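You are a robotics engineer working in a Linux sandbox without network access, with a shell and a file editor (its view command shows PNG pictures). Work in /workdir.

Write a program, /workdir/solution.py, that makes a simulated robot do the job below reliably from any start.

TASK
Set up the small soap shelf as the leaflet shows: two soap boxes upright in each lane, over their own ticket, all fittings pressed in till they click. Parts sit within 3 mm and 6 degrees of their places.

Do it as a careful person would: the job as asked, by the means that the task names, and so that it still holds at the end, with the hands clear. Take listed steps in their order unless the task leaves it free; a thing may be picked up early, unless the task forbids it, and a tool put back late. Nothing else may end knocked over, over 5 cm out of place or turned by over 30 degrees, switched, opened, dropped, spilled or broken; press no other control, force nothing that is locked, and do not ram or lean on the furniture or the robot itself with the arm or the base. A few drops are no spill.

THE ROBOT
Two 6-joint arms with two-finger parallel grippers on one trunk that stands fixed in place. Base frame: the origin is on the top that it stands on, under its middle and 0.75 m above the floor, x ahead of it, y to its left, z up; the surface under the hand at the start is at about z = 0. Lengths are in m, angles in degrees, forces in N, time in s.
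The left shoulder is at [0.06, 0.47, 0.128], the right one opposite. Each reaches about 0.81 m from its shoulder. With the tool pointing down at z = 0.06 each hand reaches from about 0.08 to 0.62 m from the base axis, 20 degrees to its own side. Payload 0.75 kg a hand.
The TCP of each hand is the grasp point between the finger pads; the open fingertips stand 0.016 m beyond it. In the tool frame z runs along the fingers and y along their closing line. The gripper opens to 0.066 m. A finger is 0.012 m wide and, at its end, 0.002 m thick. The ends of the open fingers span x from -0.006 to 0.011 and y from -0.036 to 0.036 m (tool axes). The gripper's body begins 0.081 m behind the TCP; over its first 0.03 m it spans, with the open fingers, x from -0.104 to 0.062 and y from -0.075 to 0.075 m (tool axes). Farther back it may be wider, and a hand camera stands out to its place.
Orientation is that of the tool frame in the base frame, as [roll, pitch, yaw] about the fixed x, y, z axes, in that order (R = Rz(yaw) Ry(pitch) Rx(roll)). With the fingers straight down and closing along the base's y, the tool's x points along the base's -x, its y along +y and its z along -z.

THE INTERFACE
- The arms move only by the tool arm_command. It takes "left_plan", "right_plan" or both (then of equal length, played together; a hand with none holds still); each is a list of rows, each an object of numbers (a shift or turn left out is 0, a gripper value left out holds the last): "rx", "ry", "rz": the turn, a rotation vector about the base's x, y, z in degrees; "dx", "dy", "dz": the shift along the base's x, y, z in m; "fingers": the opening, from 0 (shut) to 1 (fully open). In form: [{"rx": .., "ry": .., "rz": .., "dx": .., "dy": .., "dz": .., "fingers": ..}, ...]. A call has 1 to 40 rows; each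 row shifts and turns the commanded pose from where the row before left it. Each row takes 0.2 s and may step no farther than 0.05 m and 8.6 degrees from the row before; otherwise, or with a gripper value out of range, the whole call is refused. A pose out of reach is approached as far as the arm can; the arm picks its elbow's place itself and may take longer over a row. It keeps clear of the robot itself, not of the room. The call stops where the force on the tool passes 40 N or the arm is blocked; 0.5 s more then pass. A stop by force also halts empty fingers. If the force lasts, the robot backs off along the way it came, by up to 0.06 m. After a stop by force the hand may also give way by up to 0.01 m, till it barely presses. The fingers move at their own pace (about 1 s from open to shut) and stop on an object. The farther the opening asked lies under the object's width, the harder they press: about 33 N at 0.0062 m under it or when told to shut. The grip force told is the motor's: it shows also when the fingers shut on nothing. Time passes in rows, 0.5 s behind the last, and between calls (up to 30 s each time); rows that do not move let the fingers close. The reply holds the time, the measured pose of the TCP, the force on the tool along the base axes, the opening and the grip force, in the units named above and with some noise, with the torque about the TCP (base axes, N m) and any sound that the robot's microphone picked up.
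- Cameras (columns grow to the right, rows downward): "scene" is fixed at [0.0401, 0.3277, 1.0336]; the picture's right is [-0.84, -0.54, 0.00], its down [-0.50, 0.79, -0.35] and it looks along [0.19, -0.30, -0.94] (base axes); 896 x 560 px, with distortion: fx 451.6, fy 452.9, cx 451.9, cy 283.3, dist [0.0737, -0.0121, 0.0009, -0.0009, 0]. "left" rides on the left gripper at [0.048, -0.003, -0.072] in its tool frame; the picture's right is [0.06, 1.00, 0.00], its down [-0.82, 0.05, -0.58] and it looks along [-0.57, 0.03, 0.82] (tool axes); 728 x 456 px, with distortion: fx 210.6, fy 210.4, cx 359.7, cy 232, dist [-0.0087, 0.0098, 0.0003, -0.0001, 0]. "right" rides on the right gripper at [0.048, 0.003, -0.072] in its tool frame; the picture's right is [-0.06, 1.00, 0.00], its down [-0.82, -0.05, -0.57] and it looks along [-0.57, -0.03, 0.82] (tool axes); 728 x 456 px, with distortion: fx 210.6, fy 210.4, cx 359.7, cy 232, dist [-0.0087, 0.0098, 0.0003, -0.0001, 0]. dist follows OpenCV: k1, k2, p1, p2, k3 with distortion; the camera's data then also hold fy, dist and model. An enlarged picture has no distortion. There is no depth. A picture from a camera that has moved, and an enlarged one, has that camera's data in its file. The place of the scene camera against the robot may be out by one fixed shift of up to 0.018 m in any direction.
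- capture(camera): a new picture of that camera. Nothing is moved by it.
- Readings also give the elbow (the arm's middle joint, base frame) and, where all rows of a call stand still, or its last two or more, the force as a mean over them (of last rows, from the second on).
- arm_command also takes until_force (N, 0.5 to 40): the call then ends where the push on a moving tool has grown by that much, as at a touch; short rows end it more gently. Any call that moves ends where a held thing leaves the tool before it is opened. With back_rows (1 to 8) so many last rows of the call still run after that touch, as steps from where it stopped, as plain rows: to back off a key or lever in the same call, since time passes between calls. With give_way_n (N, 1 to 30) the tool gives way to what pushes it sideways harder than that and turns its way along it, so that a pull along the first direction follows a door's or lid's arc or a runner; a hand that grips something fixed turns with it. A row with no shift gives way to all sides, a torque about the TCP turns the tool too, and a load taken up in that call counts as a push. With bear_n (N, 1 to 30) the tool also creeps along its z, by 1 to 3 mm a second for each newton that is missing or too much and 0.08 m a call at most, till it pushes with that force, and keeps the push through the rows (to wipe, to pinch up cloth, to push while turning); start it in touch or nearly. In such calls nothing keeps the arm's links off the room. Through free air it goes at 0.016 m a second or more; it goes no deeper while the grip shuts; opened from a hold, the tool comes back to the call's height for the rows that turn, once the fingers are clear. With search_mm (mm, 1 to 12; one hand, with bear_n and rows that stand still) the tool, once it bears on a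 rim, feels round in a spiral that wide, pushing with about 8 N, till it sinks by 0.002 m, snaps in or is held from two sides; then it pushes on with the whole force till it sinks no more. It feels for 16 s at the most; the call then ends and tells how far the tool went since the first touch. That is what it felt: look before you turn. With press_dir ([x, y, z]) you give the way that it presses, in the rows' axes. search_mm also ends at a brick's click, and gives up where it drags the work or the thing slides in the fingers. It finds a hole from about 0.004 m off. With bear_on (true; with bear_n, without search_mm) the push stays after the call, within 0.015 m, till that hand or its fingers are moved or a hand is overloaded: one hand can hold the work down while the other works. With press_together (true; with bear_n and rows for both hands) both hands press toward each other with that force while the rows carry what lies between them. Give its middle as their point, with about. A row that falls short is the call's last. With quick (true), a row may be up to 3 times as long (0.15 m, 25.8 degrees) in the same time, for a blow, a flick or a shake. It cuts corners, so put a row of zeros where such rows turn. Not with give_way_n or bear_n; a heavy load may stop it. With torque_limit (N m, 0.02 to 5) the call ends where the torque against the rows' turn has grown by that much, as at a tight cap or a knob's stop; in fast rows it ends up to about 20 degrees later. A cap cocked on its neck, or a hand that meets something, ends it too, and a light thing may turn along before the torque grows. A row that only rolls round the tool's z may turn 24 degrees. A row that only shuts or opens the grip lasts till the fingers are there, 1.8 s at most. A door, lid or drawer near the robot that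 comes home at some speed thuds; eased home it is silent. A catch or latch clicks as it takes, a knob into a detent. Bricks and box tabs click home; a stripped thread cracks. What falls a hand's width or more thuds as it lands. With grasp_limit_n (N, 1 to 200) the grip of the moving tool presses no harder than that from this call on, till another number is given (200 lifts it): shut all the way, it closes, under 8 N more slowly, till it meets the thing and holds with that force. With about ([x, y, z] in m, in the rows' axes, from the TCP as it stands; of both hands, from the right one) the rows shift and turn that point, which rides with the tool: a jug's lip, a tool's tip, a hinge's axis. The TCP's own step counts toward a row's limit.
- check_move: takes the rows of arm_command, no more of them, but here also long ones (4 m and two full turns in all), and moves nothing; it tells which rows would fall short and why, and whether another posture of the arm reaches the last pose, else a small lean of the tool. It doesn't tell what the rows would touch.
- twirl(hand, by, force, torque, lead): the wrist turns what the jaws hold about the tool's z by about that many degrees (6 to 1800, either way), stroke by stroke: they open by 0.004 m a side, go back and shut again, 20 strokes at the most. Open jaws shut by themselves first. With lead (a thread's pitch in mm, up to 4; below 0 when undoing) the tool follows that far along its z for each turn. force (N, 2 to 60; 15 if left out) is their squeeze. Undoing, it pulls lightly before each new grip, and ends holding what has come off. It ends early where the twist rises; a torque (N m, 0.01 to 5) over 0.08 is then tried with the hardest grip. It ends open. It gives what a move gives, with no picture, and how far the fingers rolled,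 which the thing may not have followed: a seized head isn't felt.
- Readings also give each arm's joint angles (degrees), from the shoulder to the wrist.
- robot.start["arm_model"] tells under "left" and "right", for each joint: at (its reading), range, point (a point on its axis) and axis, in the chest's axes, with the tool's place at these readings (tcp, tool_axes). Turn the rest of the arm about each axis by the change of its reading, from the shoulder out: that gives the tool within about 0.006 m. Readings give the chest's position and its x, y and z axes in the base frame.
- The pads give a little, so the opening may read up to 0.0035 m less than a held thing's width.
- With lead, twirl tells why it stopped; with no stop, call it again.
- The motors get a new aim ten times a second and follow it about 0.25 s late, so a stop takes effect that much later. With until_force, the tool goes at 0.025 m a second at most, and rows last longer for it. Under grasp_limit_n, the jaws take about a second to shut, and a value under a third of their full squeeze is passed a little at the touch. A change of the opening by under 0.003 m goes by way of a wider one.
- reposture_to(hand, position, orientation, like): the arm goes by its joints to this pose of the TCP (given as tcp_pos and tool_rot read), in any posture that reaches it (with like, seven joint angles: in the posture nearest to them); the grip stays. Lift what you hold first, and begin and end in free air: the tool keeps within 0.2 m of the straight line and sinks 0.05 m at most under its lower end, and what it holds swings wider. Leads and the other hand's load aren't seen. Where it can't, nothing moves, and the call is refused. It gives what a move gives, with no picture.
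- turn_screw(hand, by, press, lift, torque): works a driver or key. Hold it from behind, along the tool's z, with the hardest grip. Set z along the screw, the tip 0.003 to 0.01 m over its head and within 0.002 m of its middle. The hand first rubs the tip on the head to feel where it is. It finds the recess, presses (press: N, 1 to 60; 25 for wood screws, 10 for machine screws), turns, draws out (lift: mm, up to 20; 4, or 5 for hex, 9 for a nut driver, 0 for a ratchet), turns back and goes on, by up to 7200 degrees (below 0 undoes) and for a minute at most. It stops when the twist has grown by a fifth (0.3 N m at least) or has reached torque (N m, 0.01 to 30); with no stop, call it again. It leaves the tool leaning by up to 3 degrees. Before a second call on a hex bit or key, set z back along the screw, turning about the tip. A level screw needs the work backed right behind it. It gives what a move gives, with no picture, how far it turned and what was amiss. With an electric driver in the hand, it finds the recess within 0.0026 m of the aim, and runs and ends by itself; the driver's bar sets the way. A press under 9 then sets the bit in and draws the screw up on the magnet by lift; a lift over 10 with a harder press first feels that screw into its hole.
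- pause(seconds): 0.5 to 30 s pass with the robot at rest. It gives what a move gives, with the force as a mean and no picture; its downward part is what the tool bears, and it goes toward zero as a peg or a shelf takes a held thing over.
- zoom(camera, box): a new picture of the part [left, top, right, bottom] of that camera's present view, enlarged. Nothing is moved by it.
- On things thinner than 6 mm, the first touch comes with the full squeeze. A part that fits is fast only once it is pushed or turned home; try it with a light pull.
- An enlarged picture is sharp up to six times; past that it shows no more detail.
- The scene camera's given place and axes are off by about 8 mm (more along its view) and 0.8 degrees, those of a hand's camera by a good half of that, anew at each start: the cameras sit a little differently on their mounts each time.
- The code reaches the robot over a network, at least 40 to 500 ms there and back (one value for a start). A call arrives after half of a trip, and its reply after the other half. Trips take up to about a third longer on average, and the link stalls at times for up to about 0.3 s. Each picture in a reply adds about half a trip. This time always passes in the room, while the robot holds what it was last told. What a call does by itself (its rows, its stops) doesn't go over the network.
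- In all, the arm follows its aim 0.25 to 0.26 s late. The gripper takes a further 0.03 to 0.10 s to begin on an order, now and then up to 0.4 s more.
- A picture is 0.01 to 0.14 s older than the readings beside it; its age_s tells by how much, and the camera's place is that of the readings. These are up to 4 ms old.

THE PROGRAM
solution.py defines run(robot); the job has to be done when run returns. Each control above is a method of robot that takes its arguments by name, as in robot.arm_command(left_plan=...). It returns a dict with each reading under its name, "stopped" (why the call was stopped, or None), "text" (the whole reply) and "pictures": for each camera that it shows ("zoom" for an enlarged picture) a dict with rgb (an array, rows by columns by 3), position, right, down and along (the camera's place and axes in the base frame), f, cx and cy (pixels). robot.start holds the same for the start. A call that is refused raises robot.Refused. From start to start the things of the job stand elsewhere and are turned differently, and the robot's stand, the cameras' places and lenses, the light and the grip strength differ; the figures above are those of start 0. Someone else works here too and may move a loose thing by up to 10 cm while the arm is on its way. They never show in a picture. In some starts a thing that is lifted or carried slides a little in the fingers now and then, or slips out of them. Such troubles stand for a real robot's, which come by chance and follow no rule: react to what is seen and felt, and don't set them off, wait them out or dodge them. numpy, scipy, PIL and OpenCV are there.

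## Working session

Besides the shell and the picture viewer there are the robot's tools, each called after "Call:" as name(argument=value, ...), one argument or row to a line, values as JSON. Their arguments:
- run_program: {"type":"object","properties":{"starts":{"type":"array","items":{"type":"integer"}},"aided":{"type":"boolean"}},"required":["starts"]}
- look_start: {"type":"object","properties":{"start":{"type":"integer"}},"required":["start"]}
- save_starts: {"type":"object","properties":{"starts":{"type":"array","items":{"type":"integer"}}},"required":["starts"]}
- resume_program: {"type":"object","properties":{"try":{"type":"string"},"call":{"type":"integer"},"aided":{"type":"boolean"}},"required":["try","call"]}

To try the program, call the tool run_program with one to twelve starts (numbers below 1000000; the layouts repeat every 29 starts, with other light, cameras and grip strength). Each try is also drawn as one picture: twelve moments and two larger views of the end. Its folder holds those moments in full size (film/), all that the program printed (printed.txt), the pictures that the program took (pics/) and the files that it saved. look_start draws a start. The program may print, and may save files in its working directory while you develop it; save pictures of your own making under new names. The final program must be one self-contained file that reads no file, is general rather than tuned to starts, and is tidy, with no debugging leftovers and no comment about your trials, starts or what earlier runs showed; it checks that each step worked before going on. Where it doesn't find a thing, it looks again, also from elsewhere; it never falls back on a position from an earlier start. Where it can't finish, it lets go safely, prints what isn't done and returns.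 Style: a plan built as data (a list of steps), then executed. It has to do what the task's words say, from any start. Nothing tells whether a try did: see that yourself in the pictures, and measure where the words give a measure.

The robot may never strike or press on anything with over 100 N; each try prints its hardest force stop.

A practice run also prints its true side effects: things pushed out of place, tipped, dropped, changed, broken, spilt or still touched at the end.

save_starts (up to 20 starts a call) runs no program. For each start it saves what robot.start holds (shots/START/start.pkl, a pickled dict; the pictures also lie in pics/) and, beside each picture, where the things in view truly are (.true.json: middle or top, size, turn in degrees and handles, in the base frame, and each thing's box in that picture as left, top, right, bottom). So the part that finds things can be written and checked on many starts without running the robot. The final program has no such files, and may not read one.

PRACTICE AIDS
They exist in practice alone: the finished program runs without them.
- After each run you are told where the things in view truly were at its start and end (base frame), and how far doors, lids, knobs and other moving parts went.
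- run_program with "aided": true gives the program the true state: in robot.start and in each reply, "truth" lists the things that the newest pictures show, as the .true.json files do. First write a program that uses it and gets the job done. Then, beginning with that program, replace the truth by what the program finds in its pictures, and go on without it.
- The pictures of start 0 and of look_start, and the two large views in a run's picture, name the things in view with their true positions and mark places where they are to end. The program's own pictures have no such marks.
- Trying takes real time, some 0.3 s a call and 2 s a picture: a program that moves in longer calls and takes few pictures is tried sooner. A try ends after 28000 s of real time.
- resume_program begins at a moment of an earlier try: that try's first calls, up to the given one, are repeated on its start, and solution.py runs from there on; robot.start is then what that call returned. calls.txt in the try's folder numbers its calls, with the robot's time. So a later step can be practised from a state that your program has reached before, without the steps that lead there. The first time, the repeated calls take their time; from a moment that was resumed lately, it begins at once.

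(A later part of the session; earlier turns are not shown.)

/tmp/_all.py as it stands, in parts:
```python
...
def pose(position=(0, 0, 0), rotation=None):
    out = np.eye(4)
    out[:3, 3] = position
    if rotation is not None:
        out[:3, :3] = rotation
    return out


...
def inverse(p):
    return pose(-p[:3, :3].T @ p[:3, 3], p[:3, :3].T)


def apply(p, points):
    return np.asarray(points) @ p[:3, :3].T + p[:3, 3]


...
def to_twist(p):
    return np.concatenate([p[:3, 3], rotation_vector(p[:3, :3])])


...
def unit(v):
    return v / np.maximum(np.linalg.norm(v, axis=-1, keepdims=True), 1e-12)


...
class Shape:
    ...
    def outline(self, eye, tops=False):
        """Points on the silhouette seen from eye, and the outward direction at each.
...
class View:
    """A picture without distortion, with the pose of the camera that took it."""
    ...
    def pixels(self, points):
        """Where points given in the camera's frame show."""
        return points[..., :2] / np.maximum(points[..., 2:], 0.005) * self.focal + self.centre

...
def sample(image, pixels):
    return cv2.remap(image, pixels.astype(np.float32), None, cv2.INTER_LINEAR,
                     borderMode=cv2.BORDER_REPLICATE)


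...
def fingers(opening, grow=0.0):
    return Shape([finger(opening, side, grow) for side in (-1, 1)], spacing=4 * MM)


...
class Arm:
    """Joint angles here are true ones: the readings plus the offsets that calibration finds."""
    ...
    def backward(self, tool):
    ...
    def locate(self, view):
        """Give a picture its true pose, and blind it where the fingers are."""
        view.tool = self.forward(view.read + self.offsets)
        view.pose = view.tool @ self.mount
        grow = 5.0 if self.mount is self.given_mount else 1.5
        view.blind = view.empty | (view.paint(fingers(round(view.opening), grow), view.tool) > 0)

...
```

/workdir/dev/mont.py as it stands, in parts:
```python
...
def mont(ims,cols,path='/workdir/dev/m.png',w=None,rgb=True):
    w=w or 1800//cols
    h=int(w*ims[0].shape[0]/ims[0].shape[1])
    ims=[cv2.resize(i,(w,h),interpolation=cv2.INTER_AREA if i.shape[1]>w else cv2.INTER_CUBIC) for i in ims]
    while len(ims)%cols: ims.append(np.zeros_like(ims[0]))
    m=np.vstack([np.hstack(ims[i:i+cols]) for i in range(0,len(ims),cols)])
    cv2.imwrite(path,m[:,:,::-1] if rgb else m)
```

```bash
cd /workdir; cat src/c_vision.py src/d_arm.py
```

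```text
# ---------------------------------------------------------------- pictures

TABLE = (-0.15, -0.09)
HUES = {"blue": (137, 28, 0.08), "lavender": (65, 28, 0.15), "red": (-2, 20, 0.2),
        "orange": (-51, 14, 0.2), "yellow": (-78, 5, 0.28), "olive": (-100, 10, 0.18)}


class View:
    """A picture without distortion, with the pose of the camera that took it."""

    def __init__(self, picture, balance=(1, 1, 1)):
        rgb = np.ascontiguousarray(picture["rgb"])
        self.focal = np.array([picture["f"], picture.get("fy", picture["f"])], float)
        self.centre = np.array([picture["cx"], picture["cy"]], float) - 0.5
        if "dist" in picture:
            lens = np.c_[np.diag(np.r_[self.focal, 1])[:, :2], np.r_[self.centre, 1]]
            rgb = cv2.undistort(rgb, lens, np.array(picture["dist"], float))
        self.rgb = cv2.GaussianBlur(rgb.astype(np.float32), (0, 0), 0.6) * np.float32(balance)
        self.size = np.array(rgb.shape[1::-1])
        axes = np.array([picture[k] for k in ("right", "down", "along")], float).T
        self.pose = pose(picture["position"], Rotation.from_matrix(axes).as_matrix())
        self.blind = self.empty = rgb.max(2) == 0
        self.maps = {}

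    def pixels(self, points):
        """Where points given in the camera's frame show."""
        return points[..., :2] / np.maximum(points[..., 2:], 0.005) * self.focal + self.centre

    def project(self, points):
        return self.pixels(apply(inverse(self.pose), points))

    def rays(self, pixels):
        xy = (np.asarray(pixels, float) - self.centre) / self.focal
        return np.concatenate([xy, np.ones(xy.shape[:-1] + (1,))], -1) @ self.pose[:3, :3].T

    def ground(self, pixels, height=0.0):
        """The points at some height that show at these pixels."""
        rays = self.rays(pixels)
        return self.pose[:3, 3] + rays * (height - self.pose[2, 3]) / np.minimum(rays[..., 2:], -0.02)

    def sees(self, pixels):
        inside = ((pixels > 2) & (pixels < self.size - 3)).all(-1)
        return inside & ~pick_pixels(self.blind, pixels)

    def paint(self, shape, placed, mask=None, scale=1.0):
        """The silhouette of a shape as a mask."""
        if mask is None:
            mask = np.zeros(np.int32(self.size[::-1] * scale), np.uint8)
        to_camera = inverse(self.pose) @ placed
        for solid in shape.solids:
            corners = apply(to_camera, solid.corners)
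            if corners[:, 2].max() > 0.01:
                spots = np.clip((self.pixels(corners) + 0.5) * scale - 0.5, -2e4, 2e4)
                cv2.fillConvexPoly(mask, cv2.convexHull(np.int32(spots * 16)), 1, shift=4)
        return mask

    def map(self, colour):
        if colour not in self.maps:
            self.maps[colour] = likeness(self.rgb, colour)
        return self.maps[colour]


def pick_pixels(image, pixels):
    at = np.clip(np.rint(pixels), 0, np.array(image.shape[1::-1]) - 1).astype(int)
    return image[at[..., 1], at[..., 0]]


def sample(image, pixels):
    return cv2.remap(image, pixels.astype(np.float32), None, cv2.INTER_LINEAR,
                     borderMode=cv2.BORDER_REPLICATE)


def chroma(rgb):
    """Red and blue against green, which shade leaves alone."""
    level = np.log(rgb + np.float32(4))
    return level[..., 0] - level[..., 1], level[..., 2] - level[..., 1]


def white_balance(rgb):
    """Gains that give the table, which fills much of the picture, its own colour."""
    red, blue = chroma(rgb.astype(np.float32))
    table = (rgb[..., 1] > 50) & (abs(red + 0.22) < 0.16) & (abs(blue + 0.12) < 0.16)
    if table.mean() < 0.03:
        return np.ones(3)
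    return np.exp([TABLE[0] - np.median(red[table]), 0, TABLE[1] - np.median(blue[table])])


def likeness(rgb, colour):
    """A map that is higher on things of this colour than on what lies round them."""
    level = np.log(rgb.sum(2) + 15)
    if colour == "bright":
        return level * 1.2
    red, blue = chroma(rgb)
    if colour == "white":
        return level * 1.2 + np.clip(red + 0.5 * blue, -0.3, 0) * 4
    hue, half, least = HUES[colour]
    turned = (red + 0.07 + 1j * (blue + 0.05)) * np.complex64(np.exp(-1j * hue * DEG))
    strong = np.clip(turned.real / least - 1, 0, 1)
    aside = np.abs(turned.imag) - turned.real * np.float32(np.tan(half * DEG))
    return strong * np.clip(1 - aside / 0.05, 0, 1) * np.clip((rgb.max(2) - 18) / 15, 0, 1)


# ---------------------------------------------------------------- fitting shapes to edges

@dataclass
class Fit:
    pose: np.ndarray          # of the thing, in the frame of the view's pose
    support: float            # share of its visible outline that was found
    count: int                # outline points found
    weight: np.ndarray        # information about a twist in the thing's own frame


def outline_in(view, traces, placed, hiders):
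    """The visible outline: points and outward directions in the thing's frame, and their colours."""
    eye = apply(inverse(placed), view.pose[:3, 3])
    found = [(point, out, np.full(len(point), colour)) for point, out, colour in traces(eye)]
    point, out, colour = (np.concatenate(column) for column in zip(*found))
    world = apply(placed, point)
    keep = view.sees(view.project(world))
    for shape, where in hiders:
        back = inverse(where)
        origin = apply(back, view.pose[:3, 3])
        rays = apply(back, world[keep]) - origin
        keep[keep] = shape.entry(origin, rays, 0.7 * MM) > 1 - 1.5 * MM / np.linalg.norm(rays, axis=1)
    return point[keep], out[keep], colour[keep]


def image_normals(view, to_camera, point, out):
    """Pixels of outline points, the edge's unit normal there and pixels per metre along it."""
    at = apply(to_camera, point)
    plane = unit(np.cross(at, np.cross(out @ to_camera[:3, :3].T, at)))
    normal = unit(plane[:, :2] / view.focal)
    return view.pixels(at), normal, view.focal[0] / np.maximum(at[:, 2], 0.01)


def find_edges(view, pixels, normal, colours, reach):
    """How far along each normal the colour falls off, and whether it clearly does."""
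    steps = np.arange(-reach - 2.5, reach + 2.6, 0.5)
    line = pixels[:, None] + normal[:, None] * steps[:, None]
    side = normal[:, None, ::-1] * [1, -1]
    fall = np.zeros((len(pixels), len(steps) - 4))
    for colour in set(colours):
        rows = colours == colour
        values = sum(sample(view.map(colour), line[rows] + k * side[rows]) for k in (-1, 0, 1)) / 3
        fall[rows] = values[:, :-4] - values[:, 4:]
    rgb = sum(sample(view.rgb, line + k * side) for k in (-1, 0, 1))
    contrast = np.linalg.norm(rgb[:, :-4] - rgb[:, 4:], axis=2)
    steps = steps[2:-2]
    peak = (fall >= np.roll(fall, 1, 1)) & (fall >= np.roll(fall, -1, 1)) & (np.abs(steps) <= reach)
    merit = peak * np.minimum(fall, 0.5) * (1 - 0.6 * (steps / (reach + 1.5)) ** 2)
    merit *= view.sees(line[:, 2:-2])
    best = merit.argmax(1)
    rows = np.arange(len(best))
    clear = merit[rows, best] > 0.07
    near = np.abs(np.arange(len(steps)) - best[:, None]) <= 2
    best = np.clip((contrast * near * (fall > 0)).argmax(1), 1, len(steps) - 2)
    left, mid, right = (contrast[rows, best + k] for k in (-1, 0, 1))
    nudge = np.clip(0.5 * (left - right) / np.minimum(left - 2 * mid + right, -1e-6), -0.5, 0.5)
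    return steps[best] + 0.5 * nudge, clear


def pixel_rates(view, to_camera, point, normal):
    """How far each point moves along its normal (pixels) for a twist in the thing's frame."""
    at = apply(to_camera, point)
    scaled = normal * view.focal / at[:, 2:]
    rate = np.c_[scaled, -(scaled * at[:, :2]).sum(1) / at[:, 2]] @ to_camera[:3, :3]
    return np.c_[rate, np.cross(point, rate)]


def spread(shift, turn, frame=None, about=(0, 0, 0)):
    """Information for these deviations along and about the axes of frame, turning about a point."""
    sigma = np.r_[np.broadcast_to(shift, 3), np.broadcast_to(turn, 3)]
    axes = np.eye(3) if frame is None else frame
    change = np.kron(np.eye(2), axes)
    change[:3, 3:] = axes @ np.cross(np.eye(3), about).T
    return change.T @ np.diag(sigma ** -2.0) @ change


def fit_edges(view, traces, start, prior, hiders=(), reaches=(5, 3, 2, 1.2, 0.8), expected=None):
    """Refine a pose so that the outline meets the picture's edges; reaches are in mm."""
    placed, expected = start, start if expected is None else expected
    result = Fit(start, 0.0, 0, np.zeros((6, 6)))
    for reach in reaches:
        point, out, colours = outline_in(view, traces, placed, hiders)
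        if len(point) < 12:
            return Fit(start, 0.0, 0, np.zeros((6, 6)))
        to_camera = inverse(view.pose) @ placed
        pixels, normal, scale = image_normals(view, to_camera, point, out)
        reach = float(np.ceil(np.clip(reach * MM * np.median(scale), 2, 40)))
        offset, clear = find_edges(view, pixels, normal, colours, reach)
        edge = pixels + normal * offset[:, None]
        for width in np.array([1.5, 1.0, 0.7, 0.6]) * reach + 0.3:
            to_camera = inverse(view.pose) @ placed
            error = ((edge - view.pixels(apply(to_camera, point))) * normal).sum(1)
            trust = clear * np.maximum(1 - (error / width) ** 2, 0) ** 2
            rates = pixel_rates(view, to_camera, point, normal)
            noise = 1.0 + 0.5 * reach
            weight = (rates.T * trust) @ rates / noise ** 2
            pull = (rates.T * trust) @ error / noise ** 2 + prior @ to_twist(inverse(placed) @ expected)
            placed = placed @ from_twist(np.linalg.solve(weight + prior, pull))
        met = clear & (np.abs(error) < np.maximum(1.0, 0.4 * MM * scale))
        result = Fit(placed, met.mean(), int(met.sum()), weight)
    return result


def slide_to_edges(view, traces, start, hiders=(), reach=20 * MM, turn=6 * DEG, step=1.5 * MM):
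    """The level shift and turn of a pose that best lays its outline on the picture's edges."""
    point, out, colours = outline_in(view, traces, start, hiders)
    if len(point) < 12:
        return start
    every = max(1, len(point) // 150)
    point, out, colours = point[::every], out[::every], colours[::every]
    _, normal, scale = image_normals(view, inverse(view.pose) @ start, point, out)
    probe = normal * np.maximum(1.5, 0.7 * step * scale)[:, None]
    world = apply(start, point)
    pivot = world.mean(0)
    arm = np.linalg.norm(world - pivot, axis=1).max()
    steps = np.arange(-round(reach / step), round(reach / step) + 1) * step
    shifts = np.array([(x, y, 0) for x in steps for y in steps if np.hypot(x, y) <= reach * 1.01])
    best = (-np.inf, start)
    for angle in np.linspace(-turn, turn, 2 * int(np.ceil(turn * arm / step / 1.5)) + 1):
        turned = pose(pivot, rot_z(angle)) @ pose(-pivot)
        pixels = view.project(apply(turned, world)[None] + shifts[:, None])
        score = np.zeros(len(shifts))
        for colour in set(colours):
            at, d = pixels[:, colours == colour], probe[colours == colour]
            fall = sample(view.map(colour), at - d) - sample(view.map(colour), at + d)
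            score += (np.clip(fall, -0.6, 0.6) * view.sees(at)).sum(1)
        k = score.argmax()
        if score[k] > best[0]:
            best = (score[k], pose(shifts[k]) @ turned @ start)
    return best[1]
# ---------------------------------------------------------------- an arm

class Trouble(Exception):
    """Something did not go as it should; the step is tried again."""


SHOULDER = np.array([0.06, 0.47, 0.128])
UPPER_ARM, FOREARM, HAND = np.array([0.05955, 0, 0.3]), 0.3, 0.1997
TOOL_AXES = rot_y(np.pi / 2)
LOWEST = np.array([-25, -45, 30, -100, 15, -168]) * DEG
HIGHEST = np.array([140, 66, 165, 100, 120, 168]) * DEG
FRICTION = np.array([0.15, 1.15, 0.35, 0.2, 0.25, 0.2]) * DEG     # how far each joint trails
STIFFNESS = np.array([43, 265, 227, 10, 37, 10])                  # N m per radian
FULL_OPENING, FINGERTIP = 66, 16                                  # mm
PARKED = np.array([12, -8, 84, 0, 104, 0]) * DEG
BODY = [block(both(26), both(76), (-116, -81)), block((26, 64), both(12), (-98, -70)),
        block((-104, -26), both(32), (-150, -81)), block(both(38), both(38), (-235, -116))]


def finger(opening, side, grow=0.0):
    sections = ((FINGERTIP + grow, -6, 6, 2), (-34, -23.5, 20, 24), (-56, -32, 31, 29),
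                (-81, -22, 18, 29))
    return Solid([(x, side * (opening / 2 + y), z) for z, back, front, thick in sections
                  for x in (back - grow, front + grow) for y in (-grow, thick + grow)])


@functools.lru_cache(None)
def fingers(opening, grow=0.0):
    return Shape([finger(opening, side, grow) for side in (-1, 1)], spacing=4 * MM)


@functools.lru_cache(None)
def gripper(opening):
    return Shape(fingers(opening).solids + BODY, spacing=5 * MM)


def pointing_down(yaw, tilt=0.0, lean=0.0):
    """Tool axes with the camera facing yaw, and the fingers tilted that way and leant aside."""
    return rot_z(yaw) @ rot_y(-tilt) @ rot_x(lean) @ np.diag([-1.0, 1, -1])


class Arm:
    """Joint angles here are true ones: the readings plus the offsets that calibration finds."""

    def __init__(self, robot, side):
        self.robot, self.side = robot, side
        self.sign = 1 if side == "right" else -1
        self.shoulder = SHOULDER * [1, -self.sign, 1]
        self.given_mount = pose(rotation=rot_z(0.06 * self.sign)) @ pose(
            (0.0476, 0, -0.0723), rot_z(np.pi / 2) @ rot_x(-35.1 * DEG))
        self.mount, self.offsets = self.given_mount, np.zeros(6)
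        self.gains = None
        self.slack = np.zeros(6)
        self.note(robot.start)
        self.aim = self.read + self.lag(self.read, self.slack)

    # kinematics

    def forward(self, q):
        turn = rot_z(self.sign * q[0]) @ rot_y(q[1])
        elbow = self.shoulder + turn @ UPPER_ARM
        turn = turn @ rot_y(q[2] - np.pi / 2)
        wrist = elbow + turn[:, 0] * FOREARM
        turn = turn @ rot_x(self.sign * q[3]) @ rot_y(q[4]) @ rot_x(self.sign * q[5])
        return pose(wrist + turn[:, 0] * HAND, turn @ TOOL_AXES)

    def backward(self, tool):
        axes = tool[:3, :3] @ TOOL_AXES.T
        x, y, z = tool[:3, 3] - axes[:, 0] * HAND - self.shoulder
        upper, bend = math.hypot(*UPPER_ARM[::2]), math.atan2(*UPPER_ARM[::2])
        far = min(max(math.sqrt(x * x + y * y + z * z), 0.02), upper + FOREARM - 1e-9)
        shoulder = (math.atan2(math.hypot(x, y), z) - bend
                    - math.acos((upper ** 2 + far ** 2 - FOREARM ** 2) / (2 * upper * far)))
        elbow = bend + math.acos((far ** 2 - upper ** 2 - FOREARM ** 2) / (2 * upper * FOREARM))
        waist = math.atan2(y, x)
        m = (rot_z(waist) @ rot_y(shoulder + elbow - np.pi / 2)).T @ axes
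        return np.array([self.sign * waist, shoulder, elbow, self.sign * math.atan2(m[1, 0], -m[2, 0]),
                         math.acos(min(m[0, 0], 1)), self.sign * math.atan2(m[0, 1], m[0, 2])])

    def spare(self, q):
        """How far a posture is from the nearest joint limit; below zero beyond it."""
        read = q - self.offsets
        return min((read - LOWEST).min(), (HIGHEST - read).min())

    def posture(self, tool):
        q = self.backward(tool)
        if self.spare(q) < -5 * DEG:
            raise Trouble(f"out of the {self.side} arm's reach")
        return q

    def jacobian(self, q):
        here = self.forward(q)
        moved = [self.forward(q + step) for step in np.eye(6) * 1e-5]
        return np.array([np.r_[m[:3, 3] - here[:3, 3], turn_between(here, m)] for m in moved]).T / 1e-5

    # readings

    def note(self, reply):
        self.reply = reply
        turn = Rotation.from_euler("xyz", reply[self.side + "_tool_rot"], degrees=True)
        self.read = self.backward(pose(reply[self.side + "_tcp_pos"], turn.as_matrix()))
        self.force = np.array(reply[self.side + "_force"])
        self.opening = reply[self.side + "_gripper_width"] / MM

    @property
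    def joints(self):
        return self.read + self.offsets

    @property
    def tool(self):
        return self.forward(self.joints)

    def look(self, box=None):
        """A picture from the hand's camera, or of this part of its view, enlarged."""
        if box is None:
            picture = self.robot.capture(camera=self.side)["pictures"][self.side]
        else:
            picture = self.robot.zoom(camera=self.side, box=box)["pictures"]["zoom"]
        view = View(picture, np.ones(3) if self.gains is None else self.gains)
        view.read = self.read = self.backward(view.pose @ inverse(self.given_mount))
        view.arm, view.opening = self, self.opening
        self.locate(view)
        return view

    def locate(self, view):
        """Give a picture its true pose, and blind it where the fingers are."""
        view.tool = self.forward(view.read + self.offsets)
        view.pose = view.tool @ self.mount
        grow = 5.0 if self.mount is self.given_mount else 1.5
        view.blind = view.empty | (view.paint(fingers(round(view.opening), grow), view.tool) > 0)

    # moves

    def lag(self, q, slack):
        """How far the motors must aim beyond a posture, for friction and the arm's weight."""
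        lever = UPPER_ARM[2] * math.sin(q[1] + 0.2) + FOREARM * math.sin(q[1] + q[2])
        return FRICTION * slack - np.array([0, 3.0 * lever, 0, 0, 0, 0]) * DEG

    def rows(self, aims, pace):
        rows, last = [], self.forward(self.aim)
        for begin, end in zip([self.aim] + aims, aims):
            for count in itertools.count(max(1, int(np.abs(end - begin).max() / (12 * DEG)))):
                poses = [last] + [self.forward(begin + (end - begin) * (k + 1) / count)
                                  for k in range(count)]
                steps = np.array([np.r_[b[:3, 3] - a[:3, 3], turn_between(a, b) / DEG]
                                  for a, b in zip(poses, poses[1:])])
                if (np.linalg.norm(steps[:, :3], axis=1).max() <= pace
                        and np.linalg.norm(steps[:, 3:], axis=1).max() <= 8.4):
                    break
            rows += [dict(zip(("dx", "dy", "dz", "rx", "ry", "rz"), map(float, s))) for s in steps]
            last = poses[-1]
        return rows

    def command(self, rows, **options):
        """Play rows; tell what was heard."""
        heard = ""
        for first in range(0, len(rows), 40):
            plan = {self.side + "_plan": rows[first:first + 40]}
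            self.note(self.robot.arm_command(**plan, **options))
            heard += self.reply["text"]
            if self.reply["stopped"]:
                self.aim, self.slack = self.read, -self.lag(self.read, 0) / FRICTION
                break
        return heard

    def go(self, path, opening=None, pace=0.04):
        """Move through some postures in free air."""
        at, slack, aims = self.read, self.slack, []
        for q in path:
            step = q - self.offsets - at
            moves = np.abs(step) > 0.08 * DEG
            at, slack = at + step * moves, np.where(moves, np.sign(step), slack)
            aims.append(at + self.lag(at, slack))
        rows = self.rows(aims, pace)
        if opening is not None:
            rows[0]["fingers"] = opening / FULL_OPENING
        self.command(rows)
        if self.reply["stopped"]:
            raise Trouble(f"the {self.side} arm stopped: {self.reply['stopped']}")
        self.slack = slack
        self.aim = self.read + self.lag(self.read, slack)

    def line(self, *goals, start=None):
        """The postures along straight lines through some tool poses."""
        path, last = [], self.tool if start is None else start
        for goal in goals:
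            count = int(apart(last, goal)[0] / 0.02) + 1
            path += [self.posture(between(last, goal, (k + 1) / count)) for k in range(count)]
            last = goal
        return path

    def settle(self, goal, within=1.0 * MM, tries=3):
        """Correct the hand's place until it reads as the goal."""
        for _ in range(tries):
            shift, turn = apart(self.tool, goal)
            if shift < within and turn < within / MM * 0.7 * DEG:
                break
            self.go([self.posture(goal)], pace=0.025)

    def set_fingers(self, opening, **options):
        return self.command([{"fingers": opening / FULL_OPENING}], **options)
```

```bash
cd /workdir; cat src/e_base.py dev/survey0.py dev/core.py dev/mont.py solution.py
```

```text
# ---------------------------------------------------------------- the base, and calibration by it

def locate_base(view, guess, reach, slots=SLOTS, hiders=()):
    """Fit the base in one picture, starting from a guess that may be off by reach."""
    traces = base_traces(slots)
    if reach > 4 * MM:
        guess = slide_to_edges(view, traces, guess, hiders, reach, min(reach * 4, 8 * DEG),
                               max(reach / 12, 1.5 * MM))
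    reaches = (8, 6, 4, 3, 2, 1.2, 0.8) if reach > 15 * MM else (3, 2, 1.2, 0.8)
    eye = apply(inverse(guess), view.pose[:3, 3])
    return fit_edges(view, traces, guess, spread(reach / 2, reach * 2, about=eye), hiders, reaches)


def search_base(views):
    """The empty base's pose, by matching its pattern to the pictures as seen from above."""
    cell = 4 * MM
    grid = np.stack(np.meshgrid(np.arange(-0.12, 0.76, cell), np.arange(-0.6, 0.6, cell), [DECK * MM],
                                indexing="ij"), -1)[:, :, 0]
    u, v = np.abs(np.mgrid[-47:48, -47:48] * cell / MM)
    pattern = np.float32((u < 164) & (v < 94)) - 2 * ((u < 152) & (v < 82))
    u, v = np.mgrid[-47:48, -47:48] * cell / MM
    for middle_u, middle_v, wide, long in SLOTS:
        pattern[(abs(u - middle_u) < wide / 2) & (abs(v - middle_v) < long / 2)] = 1.5
    pattern = np.float32(pattern - pattern.sum() / np.count_nonzero(pattern) * (pattern != 0))
    turned = {yaw: cv2.warpAffine(pattern, cv2.getRotationMatrix2D((47, 47), yaw, 1), (95, 95))
              for yaw in range(0, 360, 5)}
    matches = []
    for view in views:
        pixels = view.project(grid)
        level = sample(view.map("bright"), pixels)
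        seen = view.sees(pixels) & (np.linalg.norm(grid - view.pose[:3, 3], axis=-1) < 0.5)
        around = cv2.blur(level * seen, (15, 15)) / (cv2.blur(np.float32(seen), (15, 15)) + 1e-3)
        relief = np.float32(np.clip((level - around) * 4, -1, 1) * seen)
        scores = {yaw: cv2.filter2D(relief, -1, kernel) for yaw, kernel in turned.items()}
        yaw = max(scores, key=lambda angle: scores[angle].max())
        x, y, _ = grid.reshape(-1, 3)[scores[yaw].argmax()]
        matches.append((scores[yaw].max(), view, flat(x, y, yaw * DEG)))
    fits = [locate_base(view, guess @ flat(0, 0, turn), 24 * MM)
            for _, view, guess in sorted(matches, key=lambda m: -m[0])[:3] for turn in (0, np.pi)]
    best = max(fits, key=lambda fit: fit.count * fit.support ** 3)
    if best.support < 0.7:
        raise Trouble("the base is not to be seen")
    return flat(*best.pose[:2, 3], yaw_of(best.pose))


def calibrate(arms, base, sightings):
    """Set the arms' joint offsets and camera mounts so that all sightings of the base agree.

    A sighting is a picture with the base's pose in its camera and a weight. Returns the base's
    pose and each sighting's miss, in standard deviations."""
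    scale = np.r_[np.tile([3 * DEG] * 6 + [3 * MM] * 3 + [0.5 * DEG] * 3, 2), 0.1, 0.1, 0.5]

    def misses(values):
        values = values * scale
        for arm, own in zip(arms, values[:24].reshape(2, 12)):
            arm.offsets, arm.mount = own[:6], arm.given_mount @ from_twist(own[6:])
        placed = base @ flat(*values[24:])
        return np.array([weight @ to_twist(inverse(
            view.arm.forward(view.read + view.arm.offsets) @ view.arm.mount @ seen) @ placed)
            for view, seen, weight in sightings]), placed

    def residuals(values):
        miss = misses(values)[0]
        return np.r_[(miss / (1 + (miss ** 2).sum(1, keepdims=True) / 30) ** 0.25).ravel(), values]

    miss, placed = misses(least_squares(residuals, np.zeros(27), max_nfev=25).x)
    return placed, np.linalg.norm(miss, axis=1)


def sighting(view, fit):
    eye = apply(inverse(fit.pose), view.pose[:3, 3])
    doubt = (np.linalg.inv(fit.weight / 4 + spread(0.1, 1.0))
             + np.linalg.inv(spread(0.7 * MM, 0.15 * DEG, about=eye)))
    return view, inverse(view.pose) @ fit.pose, np.linalg.cholesky(np.linalg.inv(doubt)).T
from core import *
SWEEP = [(75,.38,5,0),(42,.45,20,0),(22,.50,20,0),(3,.52,20,0),(12,.50,0,-90),(5,.38,5,-90),(8,.28,0,-90),(15,.36,10,0),(45,.31,0,0),(88,.31,0,0),(90,.32,0,165),(55,.33,0,165),(15,.35,0,165)]
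def sweep_posture(a,w,r,t,ro):
    az=rot_z(a.sign*w*DEG)
    return a.backward(pose(a.shoulder*[1,1,0]+az@[r,0,.23],az@rot_y(-t*DEG)@pointing_down(a.sign*ro*DEG)))
def viewpoints(arm,target,distances):
    for yaw,tilt,lean,side,far in itertools.product(range(0,360,20),(-20,0,20),(-15,0,15),(-.6,0,.6),distances):
        turn=pointing_down(yaw*DEG,tilt*DEG,lean*DEG)
        sight=arm.mount[:3,3]+arm.mount[:3,:3]@unit(np.array([side,-.55,1]))*far
        tool=pose(target-turn@sight,turn); q=arm.backward(tool)
        if arm.spare(q)>5*DEG: yield q,tool
def safe(arm,q,tool):
    c=apply(tool,gripper(66).corners)
    return c[:,2].min()>0.14 and c[:,0].max()<0.54 and np.hypot(c[:,0],c[:,1]).min()>0.09 and q[1]>-10*DEG and abs(c[:,1]).max()<0.55
def diverse(qs,have,n):
    qs=np.array(qs); out=[]; have=list(have); w=np.array([2,2,2,2,2,.6])
    for _ in range(n):
        d=np.min([np.linalg.norm((qs-h)*w,axis=1) for h in have],0); k=d.argmax(); out.append(qs[k]); have.append(qs[k])
    return sorted(out,key=lambda q:q[5])
def survey(robot):
    import time
    arms=[Arm(robot,s) for s in('left','right')]; views=[]
    for a in arms:
        a.gains=white_balance(robot.start['pictures'][a.side]['rgb']); a.go([PARKED])
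    for a in arms:
        for p in SWEEP:
            a.go([sweep_posture(a,*p)]); views.append(a.look())
        a.go([PARKED])
    t=time.process_time()
    base=search_base(views); print('base',base[:2,3],yaw_of(base)/DEG,time.process_time()-t)
    S=[]
    def add(v,reach):
        nonlocal base
        v.arm.locate(v)
        if len(outline_in(v,base_traces(SLOTS),base,())[0])<300 or np.linalg.norm(v.pose[:3,3]-base[:3,3])>0.42: return
        f=locate_base(v,base,reach)
        print(v.arm.side,round(f.support,2),f.count,np.array(apart(f.pose,base))/[MM,DEG])
        if f.support>0.7:
            S.append(sighting(v,f)); base,miss=calibrate(arms,base,S)
    for a in arms:
        n=lambda:sum(s[0].arm is a for s in S)
        for v in sorted([v for v in views if v.arm is a],key=lambda v:np.linalg.norm(v.pose[:3,3]-base[:3,3])): add(v,36*MM if n()<4 else 20*MM)
        qs=[q for q,T in viewpoints(a,base[:3,3],(.24,.3)) if safe(a,q,T)]; print(len(qs))
        for q in diverse(qs,[s[0].read for s in S if s[0].arm is a] or [PARKED],6):
            a.go([q]); views.append(a.look()); add(views[-1],36*MM if n()<4 else 20*MM)
        a.go([PARKED])
    base,miss=calibrate(arms,base,S)
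    print('miss',miss); print('base',base[:2,3]*1000,yaw_of(base)/DEG,'cpu',time.process_time()-t)
    for a in arms: print(a.side,a.offsets/DEG,to_twist(inverse(a.given_mount)@a.mount)/[MM,MM,MM,DEG,DEG,DEG])
    for v in views: v.arm.locate(v)
    return arms,base,views
import glob,pickle,sys
_src=''.join(open(f).read()+'\n\n' for f in sorted(glob.glob('/workdir/src/[a-z]_*.py')))
open('/tmp/_all.py','w').write(_src)
exec(compile(_src,'/tmp/_all.py','exec'))
np.set_printoptions(precision=2,suppress=True,linewidth=200)
def draw(view,traces,placed,hiders=(),img=None,col=(255,255,0),k=2,gain=1.3):
    if img is None:
        img=np.clip(view.rgb*gain,0,255).astype('u1'); img[view.blind]=img[view.blind]//2+np.uint8([40,0,0]); img=cv2.resize(img,None,fx=k,fy=k,interpolation=cv2.INTER_CUBIC)
    p,o,c=outline_in(view,traces,placed,hiders)
    for u in view.project(apply(placed,p)):
        cv2.circle(img,tuple(np.int32(((u+.5)*k-.5)*16)),14,col,-1,cv2.LINE_AA,4)
    return img
import cv2,numpy as np
def mont(ims,cols,path='/workdir/dev/m.png',w=None,rgb=True):
    w=w or 1800//cols
    h=int(w*ims[0].shape[0]/ims[0].shape[1])
    ims=[cv2.resize(i,(w,h),interpolation=cv2.INTER_AREA if i.shape[1]>w else cv2.INTER_CUBIC) for i in ims]
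    while len(ims)%cols: ims.append(np.zeros_like(ims[0]))
    m=np.vstack([np.hstack(ims[i:i+cols]) for i in range(0,len(ims),cols)])
    cv2.imwrite(path,m[:,:,::-1] if rgb else m)
import sys; sys.path.insert(0,'/workdir/dev')
from survey0 import *
import io,contextlib
def run(robot):
    with open('log.txt','w') as f, contextlib.redirect_stdout(f):
        arms,base,views=survey(robot)
    print(open('log.txt').read()[-420:])
    pickle.dump((base,[(a.offsets,a.mount,a.gains) for a in arms]),open('cal.pkl','wb'))
```

View /workdir/start0/pics/000_scene.png

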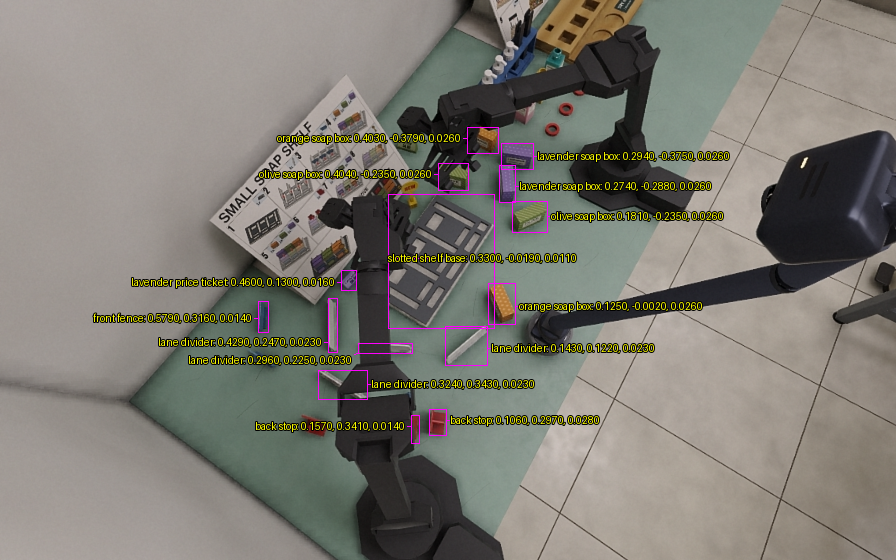

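```bash
cd /workdir; ls runs/010_start0 runs/010_start0/pics | head -30; cat runs/010_start0/log.txt; ls shots/0 shots/0/pics; python3 -c "
import json
d=json.load(open('shots/0/pics/000_scene.true.json'))
print(type(d)); 
for t in (d if isinstance(d,list) else d.get('things',d)): print(t)
" | cut -c1-300 | head -30
```

```text
runs/010_start0:
cal.pkl
calls.txt
film
film.png
log.txt
pics
printed.txt
solution.py

runs/010_start0/pics:
000_left.json
000_left.png
000_right.json
000_right.png
000_scene.json
000_scene.png
005_left.json
005_left.png
008_left.json
008_left.png
010_left.json
010_left.png
012_left.json
012_left.png
015_left.json
015_left.png
017_left.json
017_left.png
019_left.json
base [ 0.32 -0.01] -89.73708045635304 6.6477440979999995
left 0.81 612 [29.87  8.13]
left 0.97 643 [22.75  1.47]
109
left 0.91 628 [8.96 0.09]
left 0.85 773 [4.16 0.29]
left 0.94 797 [0.93 0.44]
left 0.84 514 [0.29 0.54]
left 0.98 796 [0.6  0.38]
left 0.88 496 [0.83 0.39]
right 0.82 601 [22.93  2.19]
right 1.0 719 [4.62 0.79]
right 0.98 370 [1.51 0.8 ]
164
right 0.88 728 [6.95 0.44]
right 0.82 649 [0.58 0.51]
right 0.82 551 [0.44 0.31]
right 0.88 671 [0.49 0.31]
right 0.96 560 [0.74 0.54]
right 0.87 660 [0.44 0.21]
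miss [1.02 0.55 0.53 0.57 0.67 0.96 0.81 0.59 0.59 0.66 0.7  0.59 0.73 0.63 0.58 0.88 0.61]
base [331.17 -23.52] -90.31001256671901 cpu 12.483964648
left [ 0.12 -0.03  0.17  1.89 -2.37  6.65] [-4.53 -0.95 -4.62 -0.18  0.1  -0.02]
right [-0.07  0.23  0.37 -2.15  0.48  0.49] [-3.11 -2.84 -2.4  -0.05  0.04  0.14]
shots/0:
pics
start.pkl

shots/0/pics:
000_left.json
000_left.png
000_left.true.json
000_right.json
000_right.png
000_right.true.json
000_scene.json
000_scene.png
000_scene.true.json
<class 'dict'>
{'name': 'slotted shelf base', 'centre': [0.33, -0.019, 0.011], 'size': [0.312, 0.172, 0.021], 'yaw': -90.0, 'tilt': 0, 'foot_top_z': [0.0, 0.021], 'box': [388, 194, 494, 328]}
{'name': 'lavender soap box', 'centre': [0.294, -0.375, 0.026], 'size': [0.076, 0.03, 0.052], 'yaw': 21.0, 'tilt': 0, 'foot_top_z': [0.0, 0.052], 'box': [501, 143, 533, 169]}
{'name': 'lavender soap box', 'centre': [0.274, -0.288, 0.026], 'size': [0.076, 0.03, 0.052], 'yaw': -55.0, 'tilt': 0, 'foot_top_z': [0.0, 0.052], 'box': [499, 165, 515, 202]}
{'name': 'olive soap box', 'centre': [0.404, -0.235, 0.026], 'size': [0.076, 0.03, 0.052], 'yaw': 16.0, 'tilt': 0, 'foot_top_z': [0.0, 0.052], 'box': [438, 163, 468, 190]}
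{'name': 'olive soap box', 'centre': [0.181, -0.235, 0.026], 'size': [0.076, 0.03, 0.052], 'yaw': 59.0, 'tilt': 0, 'foot_top_z': [0.0, 0.052], 'box': [512, 201, 547, 232]}
{'name': 'orange soap box', 'centre': [0.403, -0.379, 0.026], 'size': [0.076, 0.03, 0.052], 'yaw': -178.0, 'tilt': 0, 'foot_top_z': [0.0, 0.052], 'box': [467, 127, 498, 153]}
{'name': 'orange soap box', 'centre': [0.125, -0.002, 0.026], 'size': [0.076, 0.03, 0.052], 'yaw': 143.0, 'tilt': 0, 'foot_top_z': [0.0, 0.052], 'box': [488, 283, 515, 324]}
{'name': 'lane divider', 'centre': [0.143, 0.122, 0.023], 'size': [0.014, 0.116, 0.046], 'yaw': 163.0, 'tilt': 0, 'foot_top_z': [0.0, 0.046], 'box': [445, 326, 487, 365]}
{'name': 'lane divider', 'centre': [0.296, 0.225, 0.023], 'size': [0.014, 0.116, 0.046], 'yaw': -61.0, 'tilt': 0, 'foot_top_z': [0.0, 0.046], 'box': [358, 343, 412, 353]}
{'name': 'lane divider', 'centre': [0.324, 0.343, 0.023], 'size': [0.014, 0.116, 0.046], 'yaw': 91.0, 'tilt': 0, 'foot_top_z': [0.0, 0.046], 'box': [318, 370, 367, 399]}
{'name': 'lane divider', 'centre': [0.429, 0.247, 0.023], 'size': [0.014, 0.116, 0.046], 'yaw': 39.0, 'tilt': 0, 'foot_top_z': [0.0, 0.046], 'box': [328, 298, 337, 352]}
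{'name': 'front fence', 'centre': [0.579, 0.316, 0.014], 'size': [0.068, 0.014, 0.027], 'yaw': 127.0, 'tilt': 0, 'foot_top_z': [0.0, 0.027], 'box': [258, 301, 268, 332]}
{'name': 'back stop', 'centre': [0.106, 0.297, 0.028], 'size': [0.044, 0.028, 0.056], 'yaw': 116.0, 'tilt': 0, 'foot_top_z': [0.0, 0.056], 'box': [429, 409, 446, 435]}
{'name': 'lavender price ticket', 'centre': [0.46, 0.13, 0.016], 'size': [0.054, 0.016, 0.031], 'yaw': -96.0, 'tilt': 0, 'foot_top_z': [0.0, 0.031], 'box': [341, 270, 356, 290]}
{'name': 'front fence', 'centre': [0.203, 0.302, 0.014], 'size': [0.068, 0.014, 0.027], 'yaw': 61.0, 'tilt': 0, 'foot_top_z': [0.0, 0.027]}
{'name': 'back stop', 'centre': [0.157, 0.341, 0.014], 'size': [0.044, 0.028, 0.056], 'yaw': 28.0, 'tilt': 90, 'foot_top_z': [0.0, 0.028], 'box': [411, 415, 419, 443]}
```

```bash
cd /workdir/dev; cat > load.py <<'E'
from core import *
import json,os
from PIL import Image
class Fake:
    def __init__(s,start): s.start=start
def pic(path):
    d=json.load(open(path+'.json')); d['rgb']=np.array(Image.open(path+'.png').convert('RGB')); return d
def load(run,n,cal=True):
    st=pickle.load(open(f'/workdir/shots/{n}/start.pkl','rb'))
    arms=[Arm(Fake(st),s) for s in('left','right')]
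    base=None
    if cal:
        base,c=pickle.load(open(run+'/cal.pkl','rb'))[:2]
        for a,cc in zip(arms,c): a.offsets,a.mount,a.gains=cc
    views=[]
    for f in sorted(glob.glob(run+'/pics/*.json')):
        b=os.path.basename(f)[:-5]
        if b.startswith('000') or 'scene' in b or 'true' in b: continue
        a=arms[0] if 'left' in b else arms[1]
        v=View(pic(f[:-5]),a.gains if a.gains is not None else (1,1,1)); v.read=a.backward(v.pose@inverse(a.given_mount)); v.arm=a; v.opening=66; v.name=b; a.locate(v); views.append(v)
    return arms,base,views
def truth(n):
    out={}
    for c in('scene','left','right'):
        d=json.load(open(f'/workdir/shots/{n}/pics/000_{c}.true.json'))
        for t in d['things']: out[(t['name'],tuple(t['centre']))]=t
    return list(out.values())
E
cat > t3.py <<'E'
from load import *
from mont import mont
ims=[]
for n in (0,2):
    arms,base,views=load(f'/workdir/runs/010_start{n}',n)
    for a in arms:
        vs=[v for v in views if v.arm is a]
        med=np.median([v.rgb for v in vs],0)
        img=np.clip(med*2,0,255).astype('u1'); k=3
        img=cv2.resize(img,None,fx=k,fy=k,interpolation=cv2.INTER_CUBIC)
        v=vs[0]
        for m,col in((a.given_mount,(255,255,0)),(a.mount,(255,0,255))):
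            p,o=fingers(66).outline(m[:3,3])
            for u in v.pixels(apply(inverse(m),p)): cv2.circle(img,tuple(np.int32(((u+.5)*k-.5)*16)),30,col,-1,cv2.LINE_AA,4)
        ims.append(img[170*k:456*k,130*k:600*k])
mont(ims,2)
E
python3 t3.py
```

```text
(no output)
```

View /workdir/dev/m.png

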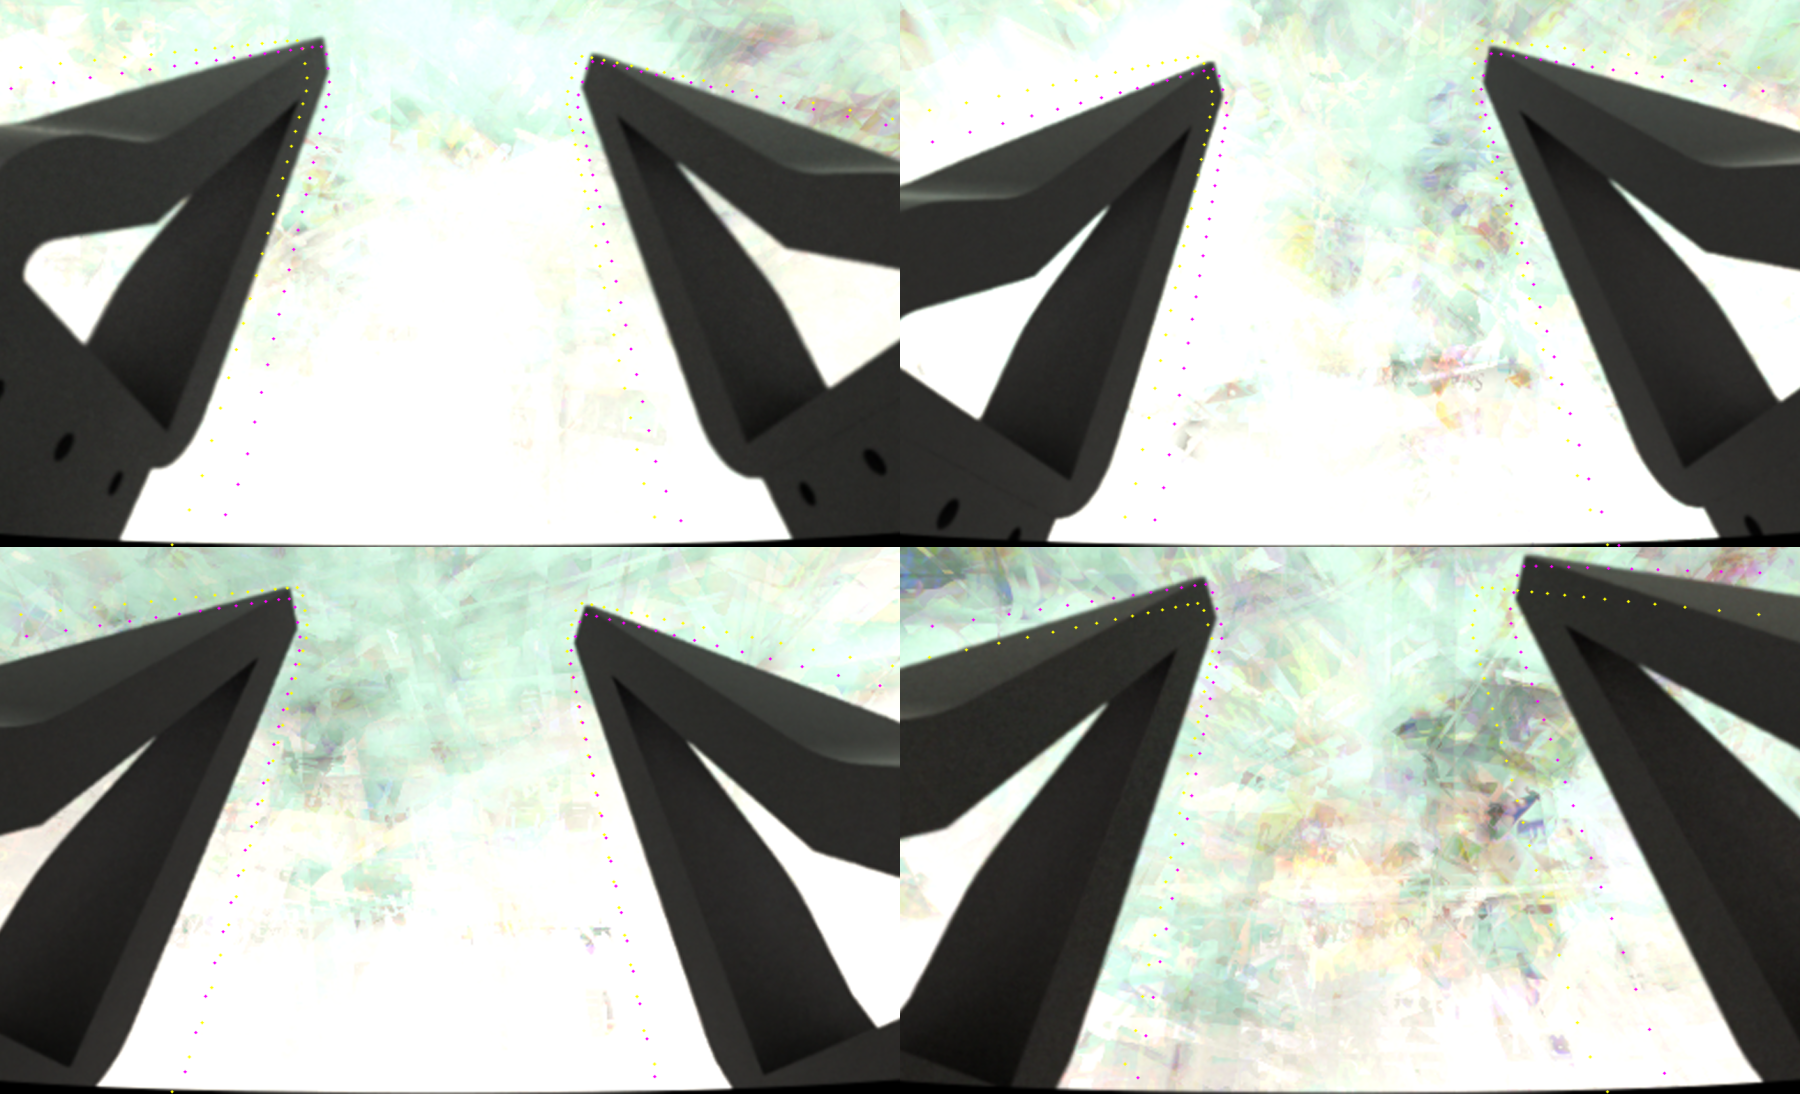

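```bash
cd /workdir/dev; cat > t4.py <<'E'
from load import *
from mont import mont
ims=[];R=[]
def edge_pts(level,a,b,n=25,reach=5):
    a,b=np.array(a),np.array(b); d=unit(b-a); nrm=np.array([-d[1],d[0]])
    P=a+(b-a)*np.linspace(0.15,0.85,n)[:,None]
    st=np.arange(-reach,reach+.01,.25)
    val=sample(level,P[:,None]+nrm*st[:,None])
    g=np.abs(np.gradient(val,axis=1))**3
    off=(g*st).sum(1)/g.sum(1)
    Q=P+nrm*off[:,None]
    c=Q.mean(0); u=np.linalg.svd(Q-c)[2][0]
    return c,u
def cross(l1,l2):
    t=np.linalg.solve(np.c_[l1[1],-l2[1]],l2[0]-l1[0]); return l1[0]+t[0]*l1[1]
for n in (0,2,9,16,17):
    arms,base,views=load(f'/workdir/runs/010_start{n}',n)
    for a in arms:
        vs=[v for v in views if v.arm is a]
        med=np.median([v.rgb.sum(2) for v in vs],0).astype('f4'); v=vs[0]
        px=lambda p:v.pixels(apply(inverse(a.mount),np.array(p)*MM))
        cs={}; dirs={}
        for s in(-1,1):
            top,low=px((7,s*33,16)),px((-5,s*33,16)); topo=px((7,s*35,16))
            outer=px((7+.25*20,s*(35+9),-4)); inner=px((-5-.35*25,s*(33+2),-9))
            for it,reach in enumerate((6,4,2.5,2)):
                l1=edge_pts(med,topo,outer,reach=reach); l2=edge_pts(med,top+(low-top)*.1,low-(low-top)*.1,reach=reach); l3=edge_pts(med,low,inner,reach=reach)
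                top,low=cross(l1,l2),cross(l2,l3)
                pr=lambda l,p:l[0]+l[1]*((p-l[0])@l[1])
                topo,outer,inner=pr(l1,topo),pr(l1,outer),pr(l3,inner)
            cs[s]=(top,low,outer,inner)
        out=[]
        for k in(0,1):
            rays=[a.mount[:3,:3]@np.r_[(cs[s][k]-v.centre)/v.focal,1] for s in(-1,1)]
            t,res,_,_=np.linalg.lstsq(np.c_[-rays[0],rays[1]],[0,.0661,0],rcond=None)
            out+=list((a.mount[:3,3]+(rays[0]*t[0]+rays[1]*t[1])/2)/MM)+[np.sqrt(res[0])/MM]
        # planes of long edges
        for k,j in((0,2),(1,3)):
            N=[]
            for s in(-1,1):
                r=[a.mount[:3,:3]@np.r_[(cs[s][i]-v.centre)/v.focal,1] for i in(k,j)]
                N.append(np.cross(*r)*[1,s,1])
            N=np.array(N); 
            out+=[0,0] if abs(np.linalg.det(N[:,:2]))<1e-12 else []
            R.append((k,N))
        print(n,a.side[0],np.array(out),to_twist(inverse(a.given_mount)@a.mount)[:3]/MM)
for k in(0,1):
    N=unit(np.vstack([n for kk,n in R if kk==k])); d=np.linalg.svd(N); print(k,d[1],d[2][2]/-d[2][2][2], unit(N.mean(0)) if 0 else '')
    print(np.linalg.lstsq(N[:,:2],N[:,2],rcond=None)[:2], N[:4])
E
python3 t4.py
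```

```text
0 l [ 8.92 -0.07 16.04  0.2  -1.54  0.07 15.79  0.07] [-4.53 -0.95 -4.62]
0 r [ 8.87 -0.06 15.34  0.15 -1.65 -0.12 15.4   0.19] [-3.11 -2.84 -2.4 ]
2 l [ 9.09 -0.2  15.67  0.29 -1.49 -0.15 15.83  0.28] [ 0.17 -3.86  3.9 ]
2 r [ 9.01 -0.09 14.45  0.58 -1.26  0.02 14.51  0.35] [-4.81  2.01  9.8 ]
9 l [ 9.1  -0.44 15.27  0.   -1.54 -0.29 15.67  0.2 ] [ 2.21 -5.15  3.37]
9 r [ 9.14 -0.12 16.33  0.06 -1.06 -0.06 15.91  0.07] [0.61 0.74 1.36]
16 l [ 9.31 -0.45 15.42  0.2  -1.06 -0.19 15.6   0.02] [-0.42  2.67  0.34]
16 r [ 9.13  0.4  16.28  0.03 -1.53  0.25 16.27  0.15] [-2.59 -5.56 -5.15]
17 l [ 7.72  0.03 16.22  0.03 -2.51  0.28 16.28  0.23] [-2.5   5.49 -5.66]
17 r [ 8.83  0.39 15.91  0.28 -1.75  0.2  16.27  0.52] [ 0.48 -1.88 -2.03]
0 [4.47 0.22 0.01] [ 0.21  0.4  -1.  ] 
(array([0.21, 0.4 ]), array([0.])) [[ 0.89  0.33  0.31]
 [-0.92 -0.27 -0.3 ]
 [ 0.9   0.31  0.32]
 [-0.89 -0.32 -0.31]]
1 [4.47 0.2  0.01] [-0.34  0.09 -1.  ] 
(array([-0.33,  0.09]), array([0.])) [[ 0.37  0.93 -0.04]
 [-0.5  -0.86  0.09]
 [ 0.45  0.89 -0.07]
 [-0.44 -0.9   0.07]]
```

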